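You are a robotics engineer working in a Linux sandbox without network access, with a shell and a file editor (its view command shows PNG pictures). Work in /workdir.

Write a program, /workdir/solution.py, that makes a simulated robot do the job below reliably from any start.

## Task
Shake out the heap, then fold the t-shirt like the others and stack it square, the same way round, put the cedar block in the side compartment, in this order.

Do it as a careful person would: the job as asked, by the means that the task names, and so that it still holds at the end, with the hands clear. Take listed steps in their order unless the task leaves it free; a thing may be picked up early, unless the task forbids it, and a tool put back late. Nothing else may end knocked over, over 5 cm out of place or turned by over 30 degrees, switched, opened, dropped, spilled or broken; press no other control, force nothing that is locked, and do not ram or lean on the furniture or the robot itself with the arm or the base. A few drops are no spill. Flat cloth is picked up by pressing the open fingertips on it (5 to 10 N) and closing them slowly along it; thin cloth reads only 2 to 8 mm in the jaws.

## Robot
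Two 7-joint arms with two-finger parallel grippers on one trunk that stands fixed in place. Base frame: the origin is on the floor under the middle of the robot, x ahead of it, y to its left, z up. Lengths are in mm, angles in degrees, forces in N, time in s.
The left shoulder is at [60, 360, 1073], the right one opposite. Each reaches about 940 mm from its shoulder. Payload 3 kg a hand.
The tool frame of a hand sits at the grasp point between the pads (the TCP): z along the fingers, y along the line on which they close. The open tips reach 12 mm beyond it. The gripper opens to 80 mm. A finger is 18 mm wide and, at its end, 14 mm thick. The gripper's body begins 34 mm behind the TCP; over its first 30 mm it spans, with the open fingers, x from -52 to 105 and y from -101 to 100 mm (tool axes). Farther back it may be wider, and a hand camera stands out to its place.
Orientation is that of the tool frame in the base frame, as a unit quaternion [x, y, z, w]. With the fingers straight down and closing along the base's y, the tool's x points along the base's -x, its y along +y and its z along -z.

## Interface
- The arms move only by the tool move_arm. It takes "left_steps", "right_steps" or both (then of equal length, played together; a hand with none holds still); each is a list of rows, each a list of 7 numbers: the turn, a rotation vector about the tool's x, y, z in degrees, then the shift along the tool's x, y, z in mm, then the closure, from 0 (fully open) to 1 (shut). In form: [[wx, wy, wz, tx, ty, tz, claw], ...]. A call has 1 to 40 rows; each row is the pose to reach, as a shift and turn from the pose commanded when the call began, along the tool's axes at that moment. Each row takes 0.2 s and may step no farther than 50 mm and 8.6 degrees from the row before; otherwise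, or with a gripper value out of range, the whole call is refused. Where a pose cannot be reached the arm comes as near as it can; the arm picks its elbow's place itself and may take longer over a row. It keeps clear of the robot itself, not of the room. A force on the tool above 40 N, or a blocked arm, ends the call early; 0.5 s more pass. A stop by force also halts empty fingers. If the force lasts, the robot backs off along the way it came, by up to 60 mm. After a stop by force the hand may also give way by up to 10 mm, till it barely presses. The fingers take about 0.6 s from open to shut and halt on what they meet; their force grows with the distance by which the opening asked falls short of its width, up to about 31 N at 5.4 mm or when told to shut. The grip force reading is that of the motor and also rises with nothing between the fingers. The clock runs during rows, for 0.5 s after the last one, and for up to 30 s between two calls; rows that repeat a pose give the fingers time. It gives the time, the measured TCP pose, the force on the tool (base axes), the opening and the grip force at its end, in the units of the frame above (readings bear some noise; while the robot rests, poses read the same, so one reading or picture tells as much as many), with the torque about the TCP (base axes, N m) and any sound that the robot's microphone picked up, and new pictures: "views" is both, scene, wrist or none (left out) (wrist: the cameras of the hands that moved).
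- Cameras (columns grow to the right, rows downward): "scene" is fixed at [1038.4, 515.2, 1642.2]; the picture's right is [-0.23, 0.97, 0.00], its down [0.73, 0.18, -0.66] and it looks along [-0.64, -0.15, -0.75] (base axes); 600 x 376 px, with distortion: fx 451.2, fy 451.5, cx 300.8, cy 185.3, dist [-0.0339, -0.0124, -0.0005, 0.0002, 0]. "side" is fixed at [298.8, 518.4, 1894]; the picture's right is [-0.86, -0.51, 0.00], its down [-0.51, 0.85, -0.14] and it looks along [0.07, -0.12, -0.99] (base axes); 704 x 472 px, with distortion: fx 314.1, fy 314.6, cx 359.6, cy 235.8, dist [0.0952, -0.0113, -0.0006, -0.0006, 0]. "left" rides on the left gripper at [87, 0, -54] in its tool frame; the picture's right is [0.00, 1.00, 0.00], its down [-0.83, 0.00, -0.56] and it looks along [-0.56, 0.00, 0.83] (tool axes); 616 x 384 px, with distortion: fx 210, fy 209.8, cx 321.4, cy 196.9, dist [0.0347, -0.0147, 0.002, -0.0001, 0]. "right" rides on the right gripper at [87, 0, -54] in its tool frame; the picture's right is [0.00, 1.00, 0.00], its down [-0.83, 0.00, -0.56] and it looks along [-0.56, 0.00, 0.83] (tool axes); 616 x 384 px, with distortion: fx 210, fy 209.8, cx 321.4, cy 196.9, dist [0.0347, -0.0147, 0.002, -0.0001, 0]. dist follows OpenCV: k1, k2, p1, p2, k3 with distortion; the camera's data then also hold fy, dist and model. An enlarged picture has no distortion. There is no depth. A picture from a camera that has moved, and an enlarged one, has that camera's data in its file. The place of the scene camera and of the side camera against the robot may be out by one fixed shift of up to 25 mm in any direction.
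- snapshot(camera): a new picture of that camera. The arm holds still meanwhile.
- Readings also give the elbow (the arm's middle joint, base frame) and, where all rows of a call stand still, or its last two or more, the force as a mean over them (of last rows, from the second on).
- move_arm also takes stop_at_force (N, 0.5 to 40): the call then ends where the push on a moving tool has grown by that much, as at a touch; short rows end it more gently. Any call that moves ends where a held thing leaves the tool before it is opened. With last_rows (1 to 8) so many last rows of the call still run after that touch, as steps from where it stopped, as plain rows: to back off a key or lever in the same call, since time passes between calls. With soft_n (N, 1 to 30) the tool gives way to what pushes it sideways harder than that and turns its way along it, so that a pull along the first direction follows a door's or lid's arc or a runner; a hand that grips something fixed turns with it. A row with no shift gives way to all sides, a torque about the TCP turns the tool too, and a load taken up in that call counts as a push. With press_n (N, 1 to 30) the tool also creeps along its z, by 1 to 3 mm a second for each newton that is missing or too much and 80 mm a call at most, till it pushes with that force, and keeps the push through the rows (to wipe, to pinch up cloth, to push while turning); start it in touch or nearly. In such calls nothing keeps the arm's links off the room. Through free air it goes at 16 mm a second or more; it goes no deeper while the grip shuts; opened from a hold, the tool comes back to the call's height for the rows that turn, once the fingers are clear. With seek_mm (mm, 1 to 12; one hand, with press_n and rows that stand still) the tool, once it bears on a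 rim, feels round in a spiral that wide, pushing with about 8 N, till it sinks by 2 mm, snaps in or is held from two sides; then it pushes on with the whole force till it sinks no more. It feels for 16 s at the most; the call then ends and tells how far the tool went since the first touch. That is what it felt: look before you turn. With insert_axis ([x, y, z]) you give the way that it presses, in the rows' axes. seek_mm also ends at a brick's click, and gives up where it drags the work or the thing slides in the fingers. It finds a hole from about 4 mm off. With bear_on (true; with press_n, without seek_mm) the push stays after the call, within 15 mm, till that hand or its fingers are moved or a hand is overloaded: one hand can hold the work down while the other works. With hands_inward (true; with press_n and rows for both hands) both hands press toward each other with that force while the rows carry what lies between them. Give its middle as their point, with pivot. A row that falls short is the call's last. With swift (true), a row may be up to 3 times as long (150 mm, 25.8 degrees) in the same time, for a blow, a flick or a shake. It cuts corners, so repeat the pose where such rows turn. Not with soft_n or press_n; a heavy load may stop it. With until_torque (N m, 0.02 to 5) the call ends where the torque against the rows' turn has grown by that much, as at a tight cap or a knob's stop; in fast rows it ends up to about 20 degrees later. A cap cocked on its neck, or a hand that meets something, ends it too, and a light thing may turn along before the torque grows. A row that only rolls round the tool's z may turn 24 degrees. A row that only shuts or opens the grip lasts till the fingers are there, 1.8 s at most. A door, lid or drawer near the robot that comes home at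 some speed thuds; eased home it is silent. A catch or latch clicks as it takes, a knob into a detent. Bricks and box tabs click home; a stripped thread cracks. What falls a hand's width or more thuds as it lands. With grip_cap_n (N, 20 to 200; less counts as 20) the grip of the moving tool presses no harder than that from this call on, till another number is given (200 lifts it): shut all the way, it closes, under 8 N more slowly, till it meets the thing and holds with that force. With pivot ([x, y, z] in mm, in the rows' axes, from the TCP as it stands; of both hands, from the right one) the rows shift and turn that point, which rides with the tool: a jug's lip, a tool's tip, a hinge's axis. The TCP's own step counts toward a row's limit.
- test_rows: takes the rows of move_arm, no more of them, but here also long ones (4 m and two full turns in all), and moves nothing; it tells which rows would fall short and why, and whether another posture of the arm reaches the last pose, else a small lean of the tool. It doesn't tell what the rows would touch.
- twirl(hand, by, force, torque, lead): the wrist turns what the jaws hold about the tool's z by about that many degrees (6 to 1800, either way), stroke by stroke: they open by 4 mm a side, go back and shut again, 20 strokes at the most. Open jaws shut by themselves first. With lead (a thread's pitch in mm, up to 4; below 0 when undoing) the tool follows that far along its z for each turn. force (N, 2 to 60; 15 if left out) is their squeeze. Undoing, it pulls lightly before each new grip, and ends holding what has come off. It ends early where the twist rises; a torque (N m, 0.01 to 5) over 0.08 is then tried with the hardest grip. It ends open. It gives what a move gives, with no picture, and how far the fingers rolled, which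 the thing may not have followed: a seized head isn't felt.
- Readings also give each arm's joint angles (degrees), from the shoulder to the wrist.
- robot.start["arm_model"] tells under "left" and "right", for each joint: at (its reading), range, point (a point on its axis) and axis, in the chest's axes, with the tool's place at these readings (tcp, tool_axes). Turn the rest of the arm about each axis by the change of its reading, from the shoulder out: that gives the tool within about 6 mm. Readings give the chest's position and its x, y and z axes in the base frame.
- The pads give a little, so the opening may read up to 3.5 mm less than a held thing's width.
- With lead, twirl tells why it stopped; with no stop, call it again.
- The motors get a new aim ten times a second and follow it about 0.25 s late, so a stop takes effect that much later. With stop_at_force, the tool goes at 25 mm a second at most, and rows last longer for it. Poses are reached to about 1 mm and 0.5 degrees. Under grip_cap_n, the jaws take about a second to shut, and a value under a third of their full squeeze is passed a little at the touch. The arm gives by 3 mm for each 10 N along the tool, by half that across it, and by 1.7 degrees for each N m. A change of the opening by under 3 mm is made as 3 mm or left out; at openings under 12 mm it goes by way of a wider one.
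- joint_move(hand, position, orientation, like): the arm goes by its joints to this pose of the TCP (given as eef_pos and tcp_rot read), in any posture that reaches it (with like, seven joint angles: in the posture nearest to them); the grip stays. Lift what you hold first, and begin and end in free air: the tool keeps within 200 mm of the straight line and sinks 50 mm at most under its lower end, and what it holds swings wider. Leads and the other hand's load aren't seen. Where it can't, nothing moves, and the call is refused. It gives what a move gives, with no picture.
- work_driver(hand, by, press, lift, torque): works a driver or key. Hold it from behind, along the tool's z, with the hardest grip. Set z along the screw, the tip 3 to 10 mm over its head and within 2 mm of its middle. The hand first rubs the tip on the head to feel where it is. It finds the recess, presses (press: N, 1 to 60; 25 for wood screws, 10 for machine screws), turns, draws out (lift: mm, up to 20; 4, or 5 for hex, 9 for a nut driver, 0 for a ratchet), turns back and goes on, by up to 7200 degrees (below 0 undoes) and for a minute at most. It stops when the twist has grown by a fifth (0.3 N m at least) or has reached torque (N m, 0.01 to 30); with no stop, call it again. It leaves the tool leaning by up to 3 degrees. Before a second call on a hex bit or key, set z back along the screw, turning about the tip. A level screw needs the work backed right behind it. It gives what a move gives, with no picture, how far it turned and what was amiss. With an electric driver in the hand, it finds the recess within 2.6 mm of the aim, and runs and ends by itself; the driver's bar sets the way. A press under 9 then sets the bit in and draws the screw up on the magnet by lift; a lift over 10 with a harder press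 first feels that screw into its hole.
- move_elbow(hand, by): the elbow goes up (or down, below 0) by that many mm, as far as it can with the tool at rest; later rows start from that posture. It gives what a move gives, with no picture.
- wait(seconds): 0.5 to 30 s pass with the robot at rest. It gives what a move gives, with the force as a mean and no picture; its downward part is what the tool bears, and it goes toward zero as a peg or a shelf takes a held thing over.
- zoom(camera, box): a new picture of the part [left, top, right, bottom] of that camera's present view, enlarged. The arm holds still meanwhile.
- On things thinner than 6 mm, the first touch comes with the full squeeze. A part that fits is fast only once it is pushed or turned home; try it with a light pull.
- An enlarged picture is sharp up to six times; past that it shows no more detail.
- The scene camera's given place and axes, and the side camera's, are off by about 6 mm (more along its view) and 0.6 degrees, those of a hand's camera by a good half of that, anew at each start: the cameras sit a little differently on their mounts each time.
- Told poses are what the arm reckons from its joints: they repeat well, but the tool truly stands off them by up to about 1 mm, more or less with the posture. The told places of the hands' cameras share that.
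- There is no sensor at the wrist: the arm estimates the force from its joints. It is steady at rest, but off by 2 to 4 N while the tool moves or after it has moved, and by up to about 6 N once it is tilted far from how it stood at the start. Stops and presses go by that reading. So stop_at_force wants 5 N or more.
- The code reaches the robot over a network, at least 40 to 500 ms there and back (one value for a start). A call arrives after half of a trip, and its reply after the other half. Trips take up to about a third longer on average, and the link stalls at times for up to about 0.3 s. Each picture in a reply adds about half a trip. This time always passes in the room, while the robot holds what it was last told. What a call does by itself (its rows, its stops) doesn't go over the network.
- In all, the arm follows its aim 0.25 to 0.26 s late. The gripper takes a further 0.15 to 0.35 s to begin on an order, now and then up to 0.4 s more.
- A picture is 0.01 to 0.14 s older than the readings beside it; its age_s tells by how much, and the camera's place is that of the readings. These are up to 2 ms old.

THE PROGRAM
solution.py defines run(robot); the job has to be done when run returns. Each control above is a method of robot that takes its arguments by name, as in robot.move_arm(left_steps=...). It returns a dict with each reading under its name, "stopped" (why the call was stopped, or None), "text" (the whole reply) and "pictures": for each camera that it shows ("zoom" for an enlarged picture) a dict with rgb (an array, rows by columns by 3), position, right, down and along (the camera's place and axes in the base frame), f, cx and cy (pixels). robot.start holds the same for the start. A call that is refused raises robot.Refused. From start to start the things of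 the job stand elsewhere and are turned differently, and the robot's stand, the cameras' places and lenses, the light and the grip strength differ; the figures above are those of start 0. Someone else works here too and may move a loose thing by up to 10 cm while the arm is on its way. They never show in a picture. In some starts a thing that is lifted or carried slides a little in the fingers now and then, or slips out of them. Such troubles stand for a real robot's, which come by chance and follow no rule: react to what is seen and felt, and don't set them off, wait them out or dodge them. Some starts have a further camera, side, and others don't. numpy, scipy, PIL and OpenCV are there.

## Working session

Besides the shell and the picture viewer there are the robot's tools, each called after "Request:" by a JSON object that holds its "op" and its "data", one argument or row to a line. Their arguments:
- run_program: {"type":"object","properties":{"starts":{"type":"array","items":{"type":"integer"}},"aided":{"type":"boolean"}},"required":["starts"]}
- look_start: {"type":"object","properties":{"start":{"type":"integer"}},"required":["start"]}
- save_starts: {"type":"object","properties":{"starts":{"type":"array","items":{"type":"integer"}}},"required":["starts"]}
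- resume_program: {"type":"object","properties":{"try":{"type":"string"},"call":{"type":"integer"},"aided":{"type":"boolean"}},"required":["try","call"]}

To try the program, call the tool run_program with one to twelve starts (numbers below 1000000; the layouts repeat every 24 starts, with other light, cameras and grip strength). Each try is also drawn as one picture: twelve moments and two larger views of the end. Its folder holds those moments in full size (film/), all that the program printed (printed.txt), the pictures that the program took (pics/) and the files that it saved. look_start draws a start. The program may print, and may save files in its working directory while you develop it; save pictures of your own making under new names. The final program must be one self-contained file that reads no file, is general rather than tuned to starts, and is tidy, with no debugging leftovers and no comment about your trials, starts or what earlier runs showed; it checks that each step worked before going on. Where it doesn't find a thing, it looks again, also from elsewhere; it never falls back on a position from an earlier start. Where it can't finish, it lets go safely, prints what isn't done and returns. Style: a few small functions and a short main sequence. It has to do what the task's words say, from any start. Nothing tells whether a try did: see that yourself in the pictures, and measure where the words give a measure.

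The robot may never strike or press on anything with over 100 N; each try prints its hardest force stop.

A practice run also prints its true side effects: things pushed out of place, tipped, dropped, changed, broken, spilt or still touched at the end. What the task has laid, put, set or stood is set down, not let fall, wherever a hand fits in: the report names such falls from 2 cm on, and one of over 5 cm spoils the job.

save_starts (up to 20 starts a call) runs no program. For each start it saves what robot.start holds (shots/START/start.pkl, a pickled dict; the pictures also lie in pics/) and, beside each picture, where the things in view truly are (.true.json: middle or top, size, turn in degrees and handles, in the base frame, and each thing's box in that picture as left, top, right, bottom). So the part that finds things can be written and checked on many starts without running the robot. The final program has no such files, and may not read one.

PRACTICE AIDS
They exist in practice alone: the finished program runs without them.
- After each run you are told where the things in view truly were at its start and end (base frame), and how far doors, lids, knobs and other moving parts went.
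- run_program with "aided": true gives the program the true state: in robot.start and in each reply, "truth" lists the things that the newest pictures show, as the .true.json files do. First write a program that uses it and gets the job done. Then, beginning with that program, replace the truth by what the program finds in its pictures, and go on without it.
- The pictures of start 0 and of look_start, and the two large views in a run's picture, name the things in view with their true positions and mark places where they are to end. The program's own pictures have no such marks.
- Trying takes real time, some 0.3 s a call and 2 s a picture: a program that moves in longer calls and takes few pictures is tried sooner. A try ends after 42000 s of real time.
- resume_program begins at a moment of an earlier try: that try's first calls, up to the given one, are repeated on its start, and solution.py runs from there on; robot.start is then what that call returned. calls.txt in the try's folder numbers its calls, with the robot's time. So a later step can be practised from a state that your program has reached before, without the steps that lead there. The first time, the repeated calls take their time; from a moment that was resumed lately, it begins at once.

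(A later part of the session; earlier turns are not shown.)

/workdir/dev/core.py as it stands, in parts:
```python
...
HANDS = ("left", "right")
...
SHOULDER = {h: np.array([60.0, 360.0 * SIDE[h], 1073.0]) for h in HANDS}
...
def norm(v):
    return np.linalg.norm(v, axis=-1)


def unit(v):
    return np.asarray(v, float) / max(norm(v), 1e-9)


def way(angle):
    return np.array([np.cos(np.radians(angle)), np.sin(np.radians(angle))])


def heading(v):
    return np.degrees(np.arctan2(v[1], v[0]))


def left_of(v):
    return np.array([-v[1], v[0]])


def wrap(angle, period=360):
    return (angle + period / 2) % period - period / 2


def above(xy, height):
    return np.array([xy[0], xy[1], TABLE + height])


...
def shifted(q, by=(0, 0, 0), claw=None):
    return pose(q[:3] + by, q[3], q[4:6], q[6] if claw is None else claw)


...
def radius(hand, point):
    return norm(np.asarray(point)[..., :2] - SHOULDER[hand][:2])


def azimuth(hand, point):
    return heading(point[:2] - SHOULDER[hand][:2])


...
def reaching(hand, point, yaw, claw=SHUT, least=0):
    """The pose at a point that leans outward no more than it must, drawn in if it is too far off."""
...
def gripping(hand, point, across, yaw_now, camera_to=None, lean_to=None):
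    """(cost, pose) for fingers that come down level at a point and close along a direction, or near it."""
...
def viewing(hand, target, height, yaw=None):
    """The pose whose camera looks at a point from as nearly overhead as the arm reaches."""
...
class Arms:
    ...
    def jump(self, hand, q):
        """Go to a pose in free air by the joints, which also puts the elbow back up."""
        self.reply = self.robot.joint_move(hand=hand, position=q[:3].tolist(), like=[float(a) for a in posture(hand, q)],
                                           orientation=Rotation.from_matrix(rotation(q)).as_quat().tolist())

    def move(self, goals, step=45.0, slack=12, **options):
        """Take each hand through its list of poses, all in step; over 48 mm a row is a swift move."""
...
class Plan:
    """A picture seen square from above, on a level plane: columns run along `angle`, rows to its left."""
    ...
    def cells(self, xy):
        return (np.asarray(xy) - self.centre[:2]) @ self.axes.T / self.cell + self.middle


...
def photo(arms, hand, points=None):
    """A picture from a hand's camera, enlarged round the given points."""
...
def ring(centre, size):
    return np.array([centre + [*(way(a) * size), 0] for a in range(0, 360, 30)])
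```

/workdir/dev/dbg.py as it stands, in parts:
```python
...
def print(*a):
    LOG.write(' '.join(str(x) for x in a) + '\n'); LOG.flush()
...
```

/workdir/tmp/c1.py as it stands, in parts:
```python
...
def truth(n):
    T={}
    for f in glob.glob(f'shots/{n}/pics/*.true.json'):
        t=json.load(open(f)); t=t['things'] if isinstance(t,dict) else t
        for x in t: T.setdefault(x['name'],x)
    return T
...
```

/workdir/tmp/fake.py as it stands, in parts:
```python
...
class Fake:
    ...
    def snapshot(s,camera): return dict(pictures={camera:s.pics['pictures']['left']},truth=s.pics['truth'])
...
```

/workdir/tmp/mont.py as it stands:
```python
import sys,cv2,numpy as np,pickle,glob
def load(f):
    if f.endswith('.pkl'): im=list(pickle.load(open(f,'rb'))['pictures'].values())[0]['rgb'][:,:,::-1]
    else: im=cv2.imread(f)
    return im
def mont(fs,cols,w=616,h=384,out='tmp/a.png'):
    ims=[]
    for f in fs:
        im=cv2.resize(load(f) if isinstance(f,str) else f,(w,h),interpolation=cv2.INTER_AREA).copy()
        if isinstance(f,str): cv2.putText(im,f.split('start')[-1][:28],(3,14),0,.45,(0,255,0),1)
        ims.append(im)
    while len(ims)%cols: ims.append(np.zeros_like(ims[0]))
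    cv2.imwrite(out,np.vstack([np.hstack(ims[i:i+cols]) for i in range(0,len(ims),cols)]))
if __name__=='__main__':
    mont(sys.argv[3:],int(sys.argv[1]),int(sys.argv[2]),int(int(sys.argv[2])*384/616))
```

View /workdir/tmp/a.png

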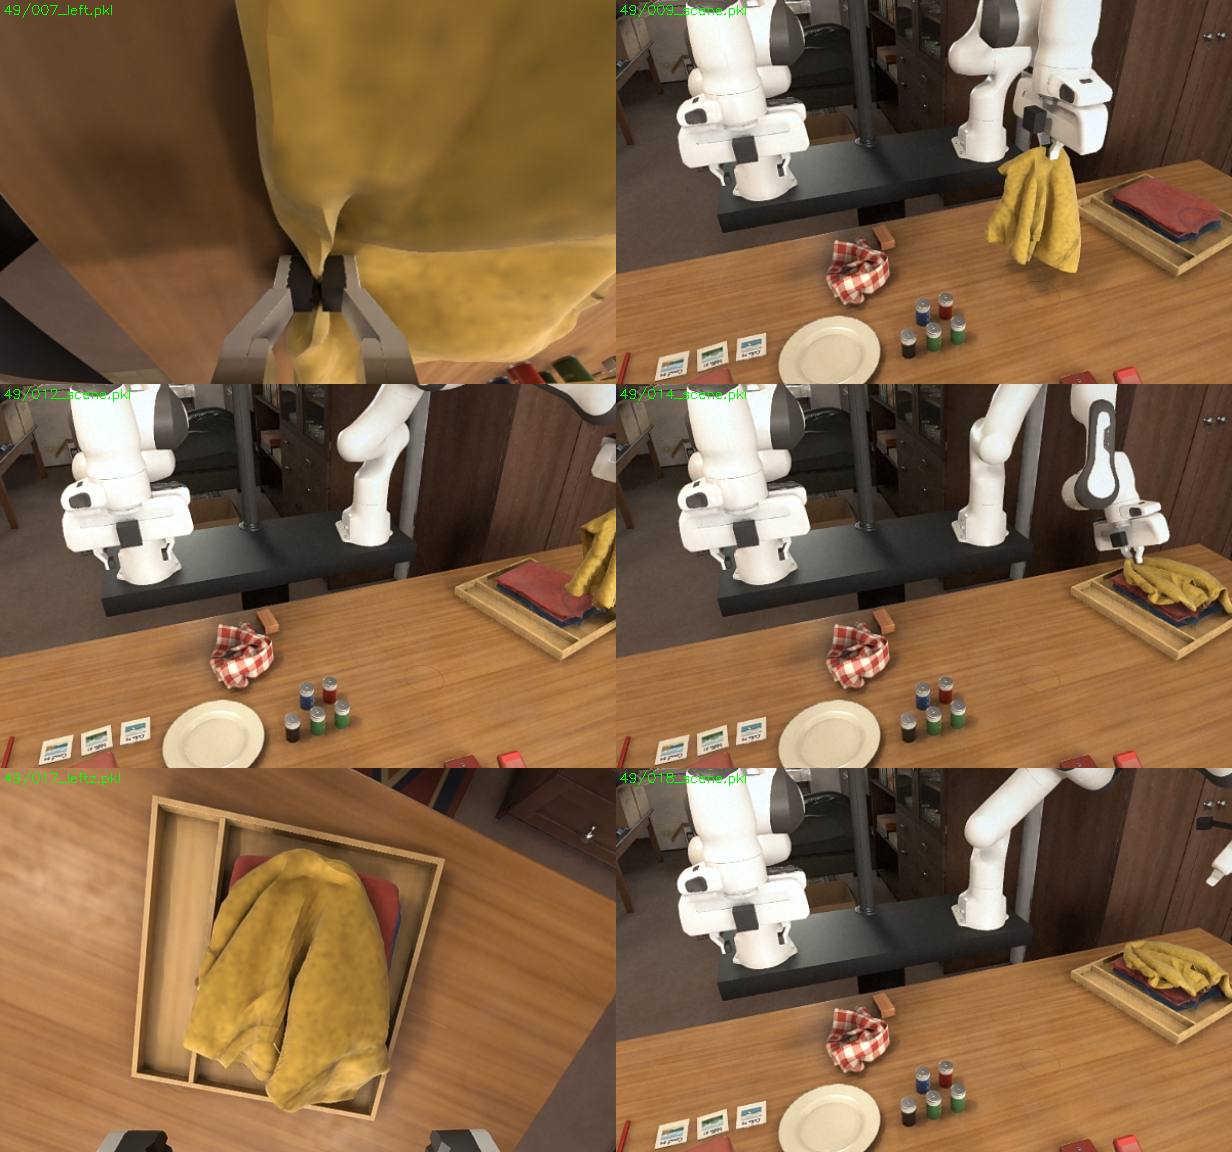

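```bash
cd /workdir && cat tmp/v1.py | head -40; python3 - <<'E'
import sys; sys.path[:0]=['dev','tmp']
from core import *
import pickle,glob,json
from c1 import truth
for n in range(24):
    s=pickle.load(open(f'shots/{n}/start.pkl','rb')); T=truth(n)
    print(n,list(s['pictures']),[k for k in T][:30] if n in(0,1,8) else len(T))
print(json.dumps(truth(1))[:2500])
E
```

```text
import sys; sys.path.insert(0,'tmp')
from mont import *
def proj(c,P):
    d=np.array(P,float)-c['position']; z=d@c['along']; x=d@c['right']/z; y=d@c['down']/z
    if 'dist' in c:
        r=x*x+y*y; k=1+c['dist'][0]*r+c['dist'][1]*r*r; x*=k;y*=k
    return np.stack([c['cx']+c['f']*x,c['cy']+c['f']*y],-1)
def ann(f,flip=False,crop=None):
    r=pickle.load(open(f,'rb')); c=list(r['pictures'].values())[0]; im=c['rgb'][:,:,::-1].copy()
    t=[t for t in r.get('truth',[]) if t['name']=='yellow t-shirt']
    if t:
        for p,col in zip(proj(c,t[0]['own_corners']+[t[0]['neck']]),[(0,0,255),(0,0,255),(255,0,0),(255,0,0),(0,255,0)]):
            cv2.circle(im,tuple(int(v) for v in p),3,col,-1)
    if flip: im=im[::-1,::-1].copy()
    if crop: im=im[crop[1]:crop[3],crop[0]:crop[2]].copy()
    return im
if __name__=='__main__':
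    fs=[ann(f,True,(170,0,450,384)) for s in (1,6,19) for f in sorted(glob.glob(f'runs/007_start{s}/*hangz.pkl'))]
    mont(fs,6,280,384)
    fs=[ann(glob.glob(f'runs/007_start{s}/*table.pkl')[0]) for s in (25,30,43,49,54,67)]
    mont(fs,3,616,384,'tmp/b.png')
0 ['scene', 'right', 'left', 'side'] ['yellow t-shirt', 'cedar block', 'side compartment']
1 ['scene', 'right', 'left', 'side'] ['yellow t-shirt', 'cedar block', 'side compartment', 'photo slide', 'checked napkin', 'battery', 'coin saucer', 'viewer switch', 'rechargeable battery', 'blunt pencil', 'slide viewer']
2 ['scene', 'right', 'left', 'side'] 4
3 ['scene', 'right', 'left', 'side'] 7
4 ['scene', 'right', 'left', 'side'] 4
5 ['scene', 'right', 'left', 'side'] 5
6 ['scene', 'right', 'left', 'side'] 11
7 ['scene', 'right', 'left', 'side'] 4
8 ['scene', 'right', 'left', 'side'] ['yellow t-shirt', 'cedar block', 'side compartment', 'checked napkin', 'photo slide', 'coin saucer', 'battery', 'rechargeable battery', 'viewer switch', 'slide viewer']
9 ['scene', 'right', 'left', 'side'] 7
10 ['scene', 'right', 'left', 'side'] 4
11 ['scene', 'right', 'left', 'side'] 4
12 ['scene', 'right', 'left', 'side'] 4
13 ['scene', 'right', 'left', 'side'] 8
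14 ['scene', 'right', 'left', 'side'] 6
15 ['scene', 'right', 'left', 'side'] 5
16 ['scene', 'right', 'left', 'side'] 4
17 ['scene', 'right', 'left', 'side'] 6
18 ['scene', 'right', 'left', 'side'] 6
19 ['scene', 'right', 'left', 'side'] 8
20 ['scene', 'right', 'left', 'side'] 6
21 ['scene', 'right', 'left', 'side'] 6
22 ['scene', 'right', 'left', 'side'] 4
23 ['scene', 'right', 'left', 'side'] 4
{"yellow t-shirt": {"name": "yellow t-shirt", "centre": [552.0, -377.0, 806.0], "corners": [[460.0, -279.0, 787.0], [510.0, -484.0, 788.0], [661.0, -421.0, 785.0], [620.0, -304.0, 811.0]], "top_z": 853.0, "own_corners": [[535.0, -369.0, 781.0], [564.0, -429.0, 781.0], [584.0, -467.0, 785.0], [492.0, -299.0, 781.0]], "lies_open": 0.24, "neck": [544.0, -492.0, 781.0], "box": [195, 339, 294, 461]}, "cedar block": {"name": "cedar block", "centre": [477.0, -95.0, 791.0], "size": [34.0, 70.0, 22.0], "yaw": -85.0, "tilt": 0, "foot_top_z": [780.0, 802.0], "box": [313, 276, 345, 309]}, "side compartment": {"name": "side compartment", "top": [649.0, 459.0, 785.0], "size": [60.0, 284.0], "yaw": -78.0}, "photo slide": {"name": "photo slide", "centre": [700.0, -390.0, 781.0], "size": [50.0, 50.0, 3.0], "yaw": -91.0, "tilt": 0, "foot_top_z": [780.0, 783.0], "box": [269, 445, 303, 474]}, "checked napkin": {"name": "checked napkin", "centre": [585.0, -168.0, 803.0], "corners": [[478.0, -144.0, 803.0], [499.0, -206.0, 826.0], [675.0, -199.0, 807.0], [615.0, -121.0, 798.0]], "top_z": 839.0, "own_corners": [[675.0, -199.0, 807.0], [604.0, -238.0, 796.0], [573.0, -245.0, 794.0], [514.0, -127.0, 780.0]], "lies_open": 0.25, "box": [294, 306, 359, 393]}, "battery": {"name": "battery", "centre": [740.0, -40.0, 805.0], "size": [26.0, 26.0, 50.0], "yaw": -48.0, "tilt": 0, "foot_top_z": [780.0, 830.0], "box":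 [418, 359, 431, 374]}, "coin saucer": {"name": "coin saucer", "centre": [770.0, -260.0, 789.0], "size": [170.0, 170.0, 18.0], "yaw": 90.0, "tilt": 0, "foot_top_z": [780.0, 798.0], "box": [315, 405, 396, 474]}, "viewer switch": {"name": "viewer switch", "centre": [800.0, -512.0, 816.0], "handles": [[797.0, -512.0, 816.0]], "moves": "turns", "axis": [0.98, 0.19, 0.0], "pivot": [809.0, -510.0, 816.0], "now": 0.0, "shut_open": [0.0, 60.0]}, "rechargeable battery": {"name": "rechargeable battery", "centre": [800.0, -40.0, 805.0], "size": [26.0, 26.0, 50.0], "yaw": -71.0, "tilt": 0, "foot_top_z": [780.0, 830.0], "box": [435, 382, 451, 396]}, "blunt pencil": {"name": "blunt pencil", "centre": [725.0, -600.0, 783.0], "size": [8.0, 7.0, 150.0], "yaw": -90.0, "tilt": 90, "foot_top_z": [780.0, 787.0]}, "slide viewer": {"name": "slide viewer", "centre": [843.0, -463.0, 827.0], "size": [128.0, 85.0, 94.0], "yaw": -79.0, "tilt": 0, "foot_top_z": [780.0, 873.0]}}
```

```bash
cd /workdir && cat > tmp/o1.py <<'E'
import sys; sys.path[:0]=['dev','tmp']
from core import *
import pickle,glob,json
from c1 import truth
from mont import mont
# table frame per class: origin, angle of v axis
LS={'A':([1,19,6],(360,-340),(-360,-340)),'B':([8,13,21],(60,-340),(-660,-340)),'C':([5,9,17,18],(310,-490),(-410,-490)),'D':([14],(360,-440),(-360,-440)),
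'E':([4,7,10,16,22],(410,-490),(-310,-490)),'F':([2,23],(360,-540),(-360,-540)),'G':([11,12],(660,-440),(-60,-440)),'H':([15,20],(460,-440),(-260,-440)),'I':([0,3],(301,-155),(-161,-706))}
def frame(n):
    for k,(ns,L,R) in LS.items():
        if n%24 in ns:
            L=np.array(L[::-1],float);R=np.array(R[::-1],float)
            a=90-heading(L-R)   # heading of v in the base frame
            ax=np.array([way(a),way(a+90)])
            o=SHOULDER['left'][:2]-L@ax
            return k,o,a,ax
if __name__=='__main__':
    ims=[]
    for n in (1,8,5,2,0,11):
        s=pickle.load(open(f'shots/{n}/start.pkl','rb')); k,o,a,ax=frame(n)
        c=above(o+np.array([250,50])@ax,0)
        out=None
        for cam in ('side','scene'):
            p=Plan(s['pictures'][cam],c,(1800,900),3,a+90)
            if out is None: out=p.rgb*p.seen[...,None]; seen=p.seen
            else: out[~seen&p.seen]=p.rgb[~seen&p.seen]
        out=np.ascontiguousarray(out[...,::-1].astype(np.uint8))
        for h,col in(('left',(255,255,0)),('right',(0,255,0))):
            for r in(865,915): cv2.circle(out,tuple(int(x) for x in p.cells(SHOULDER[h][:2])),int(r/3),col,1)
        cv2.putText(out,f'{k} {n}',(5,20),0,.6,(255,255,255),2)
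        ims.append(out)
    mont(ims,2,601,301)
    for n in range(24):
        T=truth(n); k,o,a,ax=frame(n); f=lambda p:np.round(((np.array(p[:2])-o)@ax.T)[::-1]).astype(int)
        print(n,k,round(a),'comp',f(T['side compartment']['top']),round(wrap(T['side compartment']['yaw']+90-a)),'block',f(T['cedar block']['centre']),round(wrap(T['cedar block']['yaw']-a,180)),'heap',f(T['yellow t-shirt']['centre']),*([ 'nap',f(T['checked napkin']['centre'])] if 'checked napkin' in T else []))
E
python3 tmp/o1.py
```

```text
0 I 50 comp [503 260] 1 block [-96  75] 80 heap [-399  110]
1 A 0 comp [459 249] 12 block [-95  77] -85 heap [-377  152] nap [-168  185]
2 F 0 comp [508 199] -7 block [-99  67] -70 heap [-437  134] nap [-167  185]
3 I 50 comp [502 283] 0 block [-34 100] 79 heap [-401  100] nap [-111  198]
4 E 0 comp [512 262] 14 block [-98  57] -85 heap [-428  108] nap [-167  185]
5 C 0 comp [473 252] 11 block [-101   65] 87 heap [-433  142] nap [-167  185]
6 A 0 comp [539 208] -7 block [-55  76] -90 heap [-361  111] nap [-118  185]
7 E 0 comp [471 175] -16 block [-94 103] -82 heap [-408  121] nap [-167  185]
8 B 0 comp [455 225] -1 block [-110   66] 82 heap [-440  155] nap [-168  185]
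9 C 0 comp [489 207] 9 block [-96  90] 80 heap [-416  128] nap [-167  185]
10 E 0 comp [491 195] -9 block [-91  87] -85 heap [-403  111] nap [-168  185]
11 G 0 comp [516 201] 6 block [-95  65] -82 heap [-425  137] nap [-167  185]
12 G 0 comp [522 201] 4 block [-95  74] 88 heap [-399  123] nap [-167  185]
13 B 0 comp [518 198] -16 block [-99  61] 82 heap [-375  142] nap [-168  185]
14 D 0 comp [483 209] 4 block [-112   59] -80 heap [-373  120] nap [-167  185]
15 H 0 comp [469 174] -11 block [-98  93] 85 heap [-456  116] nap [-167  185]
16 E 0 comp [521 275] 24 block [-103   68] -79 heap [-403  120] nap [-168  185]
17 C 0 comp [482 182] -15 block [-90  76] -85 heap [-376  142] nap [-167  185]
18 C 0 comp [491 236] 10 block [-95  72] 82 heap [-435  111] nap [-167  185]
19 A 0 comp [463 180] -14 block [-101   67] 75 heap [-433  126] nap [-167  185]
20 H 0 comp [450 207] 3 block [-113   67] -85 heap [-389  118] nap [-167  185]
21 B 0 comp [493 186] -14 block [-97  68] -83 heap [-413  130] nap [-168  185]
22 E 0 comp [412 270] 15 block [-191  102] 79 heap [-502  125] nap [-267  185]
23 F 0 comp [483 184] -9 block [-102   54] 88 heap [-429  128] nap [-167  185]
```

View /workdir/tmp/a.png

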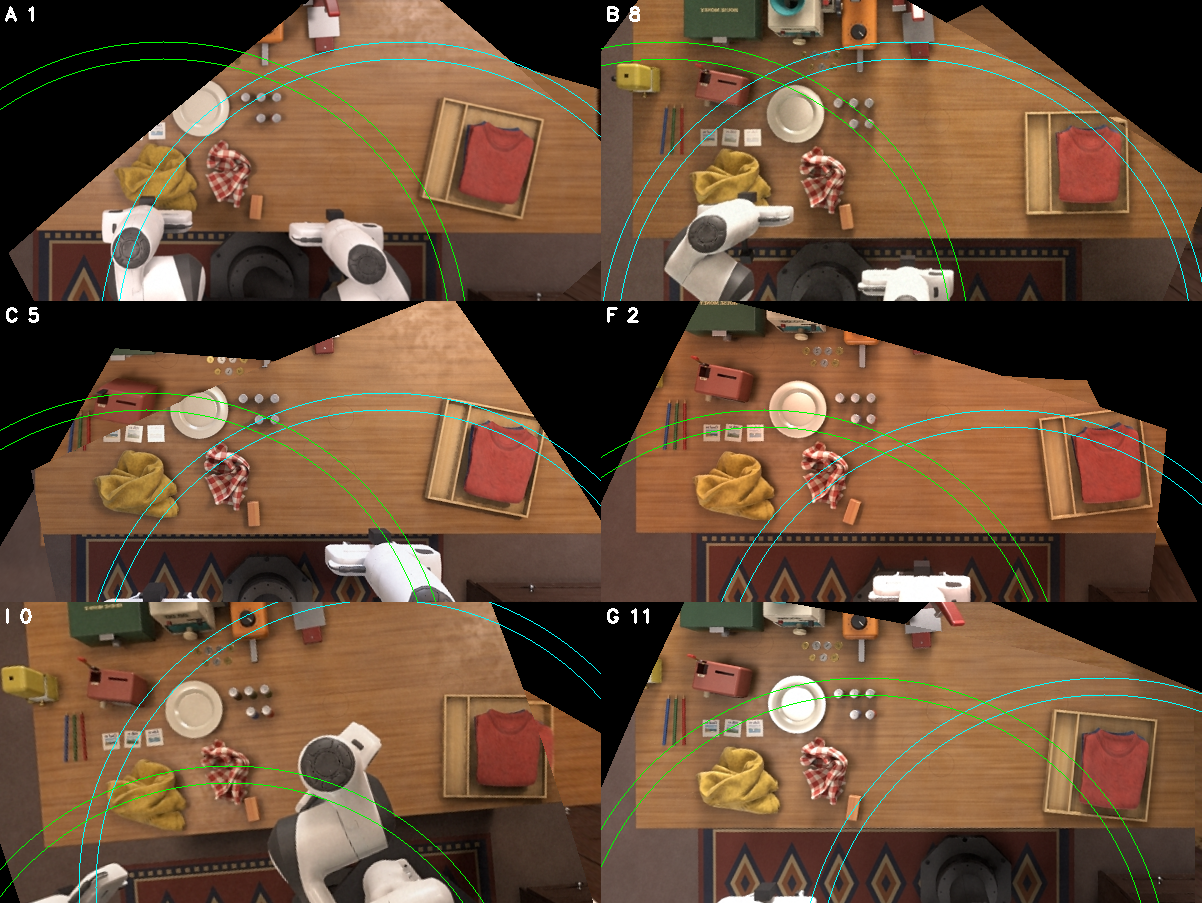

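```bash
cd /workdir && ls runs/010_start49/film runs/011_start49/film; python3 - <<'E'
import sys; sys.path[:0]=['dev','tmp']
from core import *
import pickle,glob
from mont import mont,load
ims=[]
for f,z in(('runs/010_start49/003_leftz.pkl',10),('runs/010_start49/014_leftz.pkl',18)):
    r=pickle.load(open(f,'rb')); p=Plan(r['pictures']['zoom'],above((620,160),z),(480,300),.8,0)
    im=np.ascontiguousarray(p.rgb[...,::-1].astype(np.uint8))
    t=[t for t in r['truth'] if t['name']=='yellow t-shirt'][0]
    for q,col in zip(t['own_corners']+[t['neck']],[(0,0,255),(0,0,255),(255,0,0),(255,0,0),(0,255,0)]): cv2.circle(im,tuple(int(x) for x in p.cells(q[:2])),4,col,-1)
    for x in range(400,860,50): cv2.circle(im,tuple(int(x) for x in p.cells((x,20))),2,(255,255,255),-1)
    print(t)
    ims.append(im)
ims.append(load('runs/010_start49/009_scene.pkl')[130:290,290:546]); ims.append(load('runs/010_start49/015_scene.pkl')[190:310,300:492])
mont(ims,2,600,375)
E
```

```text
runs/010_start49/film:
00_56s.png
01_65s.png
02_72s.png
03_79s.png
04_87s.png
05_93s.png
06_98s.png
07_108s.png
08_111s.png
09_117s.png
10_122s.png
11_127s.png

runs/011_start49/film:
00_90s.png
01_98s.png
02_108s.png
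03_115s.png
04_121s.png
05_130s.png
06_130s.png
07_134s.png
08_138s.png
09_142s.png
10_150s.png
11_150s.png
{'name': 'yellow t-shirt', 'centre': [633.0, 162.0, 788.0], 'corners': [[437.0, 232.0, 793.0], [432.0, 51.0, 791.0], [837.0, 105.0, 783.0], [808.0, 260.0, 796.0]], 'top_z': 810.0, 'own_corners': [[463.0, 199.0, 781.0], [432.0, 83.0, 799.0], [699.0, 190.0, 790.0], [750.0, 152.0, 781.0]], 'lies_open': 0.52, 'neck': [826.0, 160.0, 782.0]}
{'name': 'yellow t-shirt', 'centre': [601.0, 171.0, 794.0], 'corners': [[504.0, 249.0, 799.0], [515.0, 51.0, 787.0], [702.0, 62.0, 784.0], [686.0, 294.0, 790.0]], 'top_z': 828.0, 'own_corners': [[663.0, 254.0, 792.0], [649.0, 84.0, 781.0], [630.0, 126.0, 786.0], [676.0, 194.0, 781.0]], 'lies_open': 0.33, 'neck': [720.0, 161.0, 782.0]}
```

View /workdir/tmp/a.png

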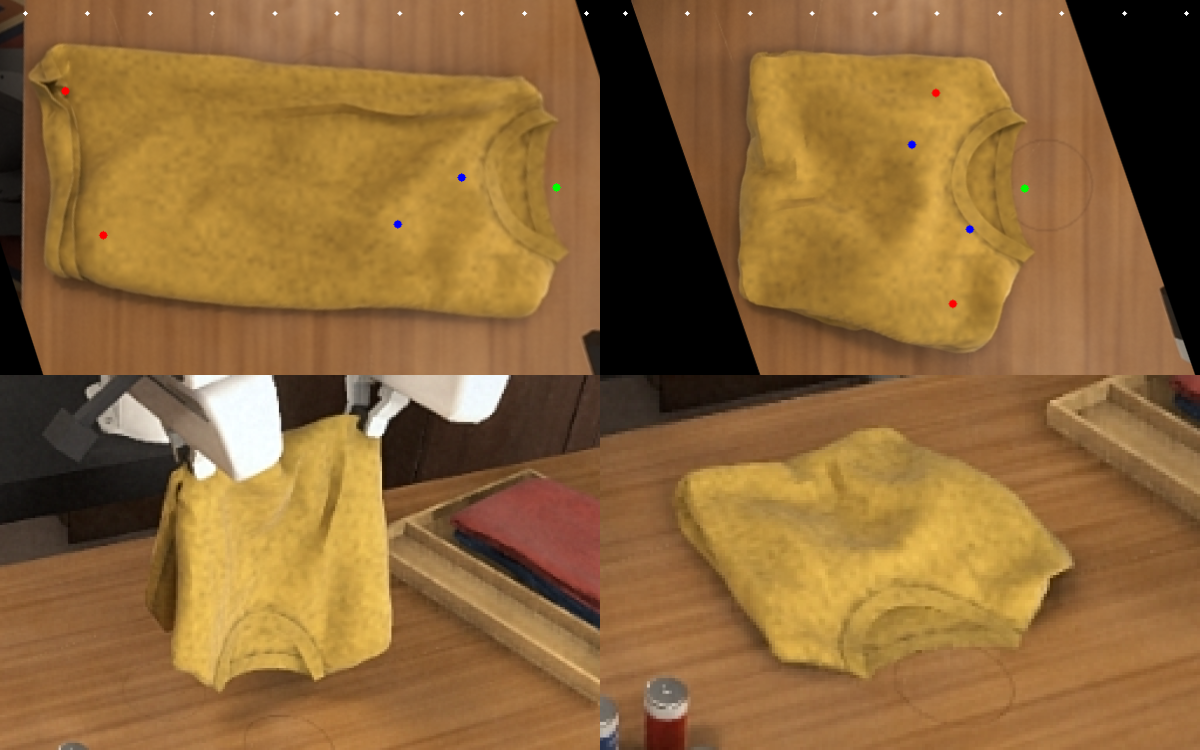

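```bash
cd /workdir && cat > tmp/p1.py <<'E'
import numpy as np,cv2
from scipy import ndimage
# table frame: x=v, y=u
LS={'A':((360,-340),(-360,-340)),'A6':((310,-340),(-410,-340)),'B':((60,-340),(-660,-340)),'C':((310,-490),(-410,-490)),'D':((360,-440),(-360,-440)),
'E':((410,-490),(-310,-490)),'F':((360,-540),(-360,-540)),'G':((660,-440),(-60,-440)),'H':((460,-440),(-260,-440)),'I':((340,-190),(-170,-700))}
C=5;O=np.array([-500,-1000.])
def grid(block):
    m=np.zeros((300,420),np.uint8)  # [v,u]
    def rect(u0,u1,v0,v1): m[int((v0-O[0])/C):int((v1-O[0])/C),int((u0-O[1])/C):int((u1-O[1])/C)]=1
    rect(-235,-108,70,290); rect(-150,-17,317,425); rect(-345,-175,285,455); rect(-545,-365,275,325); rect(-660,-590,250,400); rect(-1000,100,550,900); rect(-1000,-745,0,900); rect(-600,-390,380,500)
    if block: rect(-120,-72,25,130)
    return (ndimage.distance_transform_edt(1-m)-ndimage.distance_transform_edt(m))*C
def way(a): return np.stack([np.cos(np.radians(a)),np.sin(np.radians(a))],-1)
def look(D,P): return ndimage.map_coordinates(D,np.moveaxis((P-O)/C,-1,0),order=1,mode='nearest')
def pts(c,a,L): # local (along, left)
    L=np.array(L,float); return c[:,None]+L[None,:,0,None]*way(a)[:,None]+L[None,:,1,None]*way(a+90)[:,None]
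def rectpts(x0,x1,y0,y1,n=5): return [(x,y) for x in np.linspace(x0,x1,n) for y in np.linspace(y0,y1,n)]
def margin(X,L,R,D,maxturn,sweep=0):
    sc,sa,tc,ta=X[:,0:2],X[:,2],X[:,3:5],X[:,5]   # strip mid, collar dir; pile centre, collar dir
    r=lambda P,S:np.linalg.norm(P-S,axis=-1)
    M={}
    S=pts(sc,sa,rectpts(-205,228,-95,95,7)); M['sfree']=look(D,S).min(1)
    M['sover']=((np.sort(S[...,0],1)[:,int(49*.3)])-0)
    P=pts(sc,sa,[(0,80),(0,-80)]); M['ptab']=P[...,0].min(1)-35
    lr=(way(sa+90)@(L-R)>0)
    PL=np.where(lr[:,None],P[:,0],P[:,1]);PR=np.where(lr[:,None],P[:,1],P[:,0])
    M['pinch']=np.minimum(825-r(PL,L),825-r(PR,R))
    H=pts(sc,sa,[(200,-90),(200,110),(-180,-90),(-180,110)]); k=(way(sa)@(L-R)>0)
    best=None
    for sg in(1,-1):
        H=pts(sc,sa,[(200,-90*sg),(200,110*sg),(-180,-90*sg),(-180,110*sg)]); lim=np.array([880,915])
        m=np.maximum(np.minimum((lim-r(H[:,:2],L)).min(1),(lim-r(H[:,2:],R)).min(1))-np.where(way(sa)@(L-R)<-250,999,0),np.minimum((lim-r(H[:,:2],R)).min(1),(lim-r(H[:,2:],L)).min(1))-np.where(way(sa)@(L-R)>250,999,0))
        best=m if best is None else np.maximum(best,m)
    M['acc']=best
    T=pts(tc,ta,rectpts(-150,150,-180,120,7)); M['tfree']=look(D,T).min(1)
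    M['tsup']=np.minimum(tc[:,0],pts(tc,ta,[(0,-30)])[:,0,0])-70
    M['tturn']=(maxturn-np.abs(ta))*5
    # separation of rectangles
    def sep(Pp,c,a,x0,x1,y0,y1):
        x=((Pp-c[:,None])*way(a)[:,None]).sum(-1);y=((Pp-c[:,None])*way(a+90)[:,None]).sum(-1)
        return np.max([x.min(1)-x1,x0-x.max(1),y.min(1)-y1,y0-y.max(1)],0)
    M['sep']=np.maximum(sep(S,tc,ta,-150,150,-180,120),sep(T,sc,sa,-205,228,-95,95))-5
    Q=pts(tc,ta,[(-105,80),(115-sweep,80),(-105,-80),(115-sweep,-80)]); lim=np.array([870,915])
    A=np.where(lr[:,None,None],Q[:,:2],Q[:,2:]);B=np.where(lr[:,None,None],Q[:,2:],Q[:,:2])
    M['lay']=np.minimum((lim-r(A,L)).min(1),(lim-r(B,R)).min(1))
    M['cross']=(np.where(lr,1,-1)*(way(ta+90)@(L-R))+200)
    return np.min(list(M.values()),0),M
if __name__=='__main__':
  rng=np.random.default_rng(0)
  for block in(1,0):
    D=grid(block)
    for k,(L,R) in LS.items():
        L=np.array(L[::-1],float);R=np.array(R[::-1],float); out=[]
        for mt in(35,110,185):
            X=rng.uniform([0,-600,-180,50,-100,-mt],[300,400,180,300,600,mt],(15000,6)); m=margin(X,L,R,D,mt)[0]
            for it in range(14):
                i=np.argsort(-m)[:150]; Y=np.repeat(X[i],12,0)+rng.normal(size=(1800,6))*np.array([40,40,14,40,40,14])*.8**it
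                X=np.vstack([X[i],Y]); m=np.r_[m[i],margin(Y,L,R,D,mt)[0]]
            i=m.argmax(); out.append(f'{m[i]:4.0f} {np.round(X[i][[1,0,2,4,3,5]]).astype(int)}')
        print(block,k,' | '.join(out))
E
time python3 tmp/p1.py
```

```text
1 A   38 [ 91 247  11 442 119 -19] |   38 [ 77 177  11 440 117 -18] |   50 [  94  189 -169  429  120  139]
1 A6   27 [ 98 288  28 411 107 -18] |   26 [ 65 182  11 412 106 -17] |   37 [  71  139 -170  400  107  141]
1 B   27 [-499  141   84  157  116  -18] |   27 [-502  141   84  137  135  -20] |   28 [-481  143  -96   95  135  149]
1 C    7 [ 23  82  -9 349  90 -26] |    4 [ 21  85 -11 318  81 -14] |   13 [  29   97 -180  339   91  132]
1 D   21 [ 48 114  11 408 103 -24] |   21 [ 49 115  11 408 104 -25] |   34 [  65  137 -170  390  105  134]
1 E   18 [ 74  85   4 426 102 -28] |   18 [ 74  86   4 426 102 -28] |   27 [ 97 111 180 416  97 131]
1 F    1 [ 33  62   0 366  89 -30] |    1 [ 35  64   0 368  87 -30] |    7 [ 66  92 180 366  80 129]
1 G   77 [133 145   5 539 159 -19] |   77 [131 146   6 549 193 -37] |   77 [131 146   6 560 167 -32]
1 H   40 [ 72 117  10 460 127 -27] |   41 [ 71 117  10 459 128 -28] |   45 [ 128  129 -180  466  117  133]
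1 I   -3 [ 19  72  -8 346  84 -35] |   13 [  37   97 -180  330   88  106] |   13 [ 52  99 179 357  87 113]
0 A   41 [ 80 233  18 438 121 -19] |   41 [ 58 169  18 438 121 -19] |   53 [ 102  253 -162  421  123  138]
0 A6   29 [ 69 243  18 409 109 -18] |   29 [ 68 246  18 407 110 -20] |   42 [  67  189 -162  392  112  140]
0 B   27 [-499  141   84  118  106   -6] |   27 [-500  141   84  152  114  -18] |   28 [-479  143  -96  105  163  135]
0 C   12 [ -2  76  -2 335  96 -27] |   12 [ -7  74   0 333  96 -26] |   20 [  24  132 -160  332   91  131]
0 D   25 [ 23 113  18 401 108 -25] |   27 [  41  136 -165  323   99  104] |   38 [  55  150 -159  383  108  133]
0 E   22 [331  83   0  87 103   1] |   18 [ 15 101  36 379 110 -47] |   29 [  75  123 -145  402   99  126]
0 F    1 [ 37  64  -1 368  88 -30] |    1 [ 34  63   1 367  87 -30] |   13 [  31   99 -141  357   83  128]
0 G   76 [139 141   3 539 157 -19] |   77 [132 146   5 562 176 -39] |   75 [ 133  167 -175  541  154  120]
0 H   44 [378 106   0 110 119   0] |   42 [ 61 128  17 456 126 -28] |   48 [ 100  142 -146  463  119  131]
0 I    2 [-16  78   1 320  89 -34] |   13 [  12   97 -180  316   95  104] |   13 [  -3   97 -180  295   99  108]
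real	0m56.732s
user	0m54.991s
sys	0m1.166s
```

```bash
cd /workdir && cat > dev/d1.py <<'E'
def seen(R, name, cam='side'):
    R.snapshot(camera=cam); return R.truth[name]
def main(arms, R):
    for t in R.start['truth']: R.truth[t['name']] = t
    T = R.truth
    comp = np.array(T['side compartment']['top'][:2]); heap = np.array(T['yellow t-shirt']['centre'][:2]); block = np.array(T['cedar block']['centre'][:2])
    lat = way(T['side compartment']['yaw']); lat *= np.sign(lat @ (comp - heap)); e = -left_of(lat)
    def view(**k):
        arms.move({h: [viewing(h, above(p, 0), 470)] for h, p in k.items()}, step=100)
        for h in k: R.snapshot(camera=h)
    view(left=(600, 420), right=(600, -420))
    arms.move({'left': [viewing('left', above((600, 40), 0), 470)]}, step=100); R.snapshot(camera='left')
    view(left=comp + lat * 60, right=heap)
    photo(arms, 'left', ring(above(comp + lat * 110, 22), 230))
    arms.move({'right': [viewing('right', above((560, -420), 0), 400)]}, step=100)
    def tray():
        t = seen(R, 'side compartment', 'left'); l = way(t['yaw']); l *= np.sign(l @ lat)
        return np.array(t['top'][:2]), l
    def drag(c0, l0, c1, l1):
        g0, g1 = c0 - l0 * 34, c1 - l1 * 34
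        q = gripping('left', above(g0, 21), l0, azimuth('left', g0) - 30)[1]; q[4:6] += l0 * 12; q[6] = 0.55
        arms.jump('left', shifted(q, (0, 0, 90)))
        arms.move({'left': [q]}, step=25)
        arms.move({'left': [shifted(q, claw=1)]})
        turn = wrap(heading(l1) - heading(l0))
        q1 = reaching('left', above(g1, 21), q[3] + turn); q1[4:6] += l1 * 12; q1[2] = q[2]
        arms.move({'left': [q1]}, step=25)
        arms.move({'left': [shifted(q1, claw=0.7)]}); arms.move({'left': [shifted(q1, (0, 0, 90), 0.7)]})
        arms.move({'left': [viewing('left', above(c1 + l1 * 110, 22), 380)]}, step=100)
        photo(arms, 'left', ring(above(c1 + l1 * 110, 22), 230))
        c, l = tray(); print('DRAG wanted', c1, round(heading(l1)), 'got', c, round(heading(l)), 'turn', round(turn), 'move', c1 - c0)
        return c, l
    u = unit(comp - e * 100 - block); l1 = way(heading(u) - 25)
    c, l = drag(comp, lat, block + u * 330 - left_of(u) * 60, l1)
    c, l = drag(c, l, comp, lat)
    hand = min(HANDS, key=lambda h: max(radius(h, block), radius(h, c - e * 80)))
    if hand == 'right': arms.move({'left': [viewing('left', above((500, 560), 0), 400)]}, step=100)
    arms.jump(hand, viewing(hand, above(block, 22), 330)); photo(arms, hand, ring(above(block, 22), 160))
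    arms.move({hand: [viewing(hand, above(block, 22), 190)]}, step=100); photo(arms, hand, ring(above(block, 22), 80))
    b = R.truth['cedar block']; block = np.array(b['centre'][:2]); d = way(b['yaw'] + 90)
    q = gripping(hand, above(block, 18), d, arms[hand][3])[1]; q[6] = 0
    arms.move({hand: [shifted(q, (0, 0, 60))]}, step=100); R.snapshot(camera=hand)
    arms.move({hand: [q]}, step=20); arms.move({hand: [shifted(q, claw=1)]})
    arms.move({hand: [shifted(q, (0, 0, 130), 1)]}); R.snapshot(camera=hand)
    g = gripping(hand, above(c - e * 70, 24), e, q[3])[1]; g[6] = 1; print('block poses', q, g)
    arms.move({hand: [shifted(g, (0, 0, 120))]}); arms.move({hand: [g]}, step=25)
    arms.move({hand: [shifted(g, claw=0)]}); arms.move({hand: [shifted(g, (0, 0, 100), 0)]})
    arms.move({hand: [viewing(hand, above(c, 22), 330)]}, step=100); photo(arms, hand, ring(above(c, 22), 200))
E
cat dev/core.py dev/dbg.py dev/ex.py dev/d1.py > solution.py; python3 -c "import solution"
```

```text
(no output)
```

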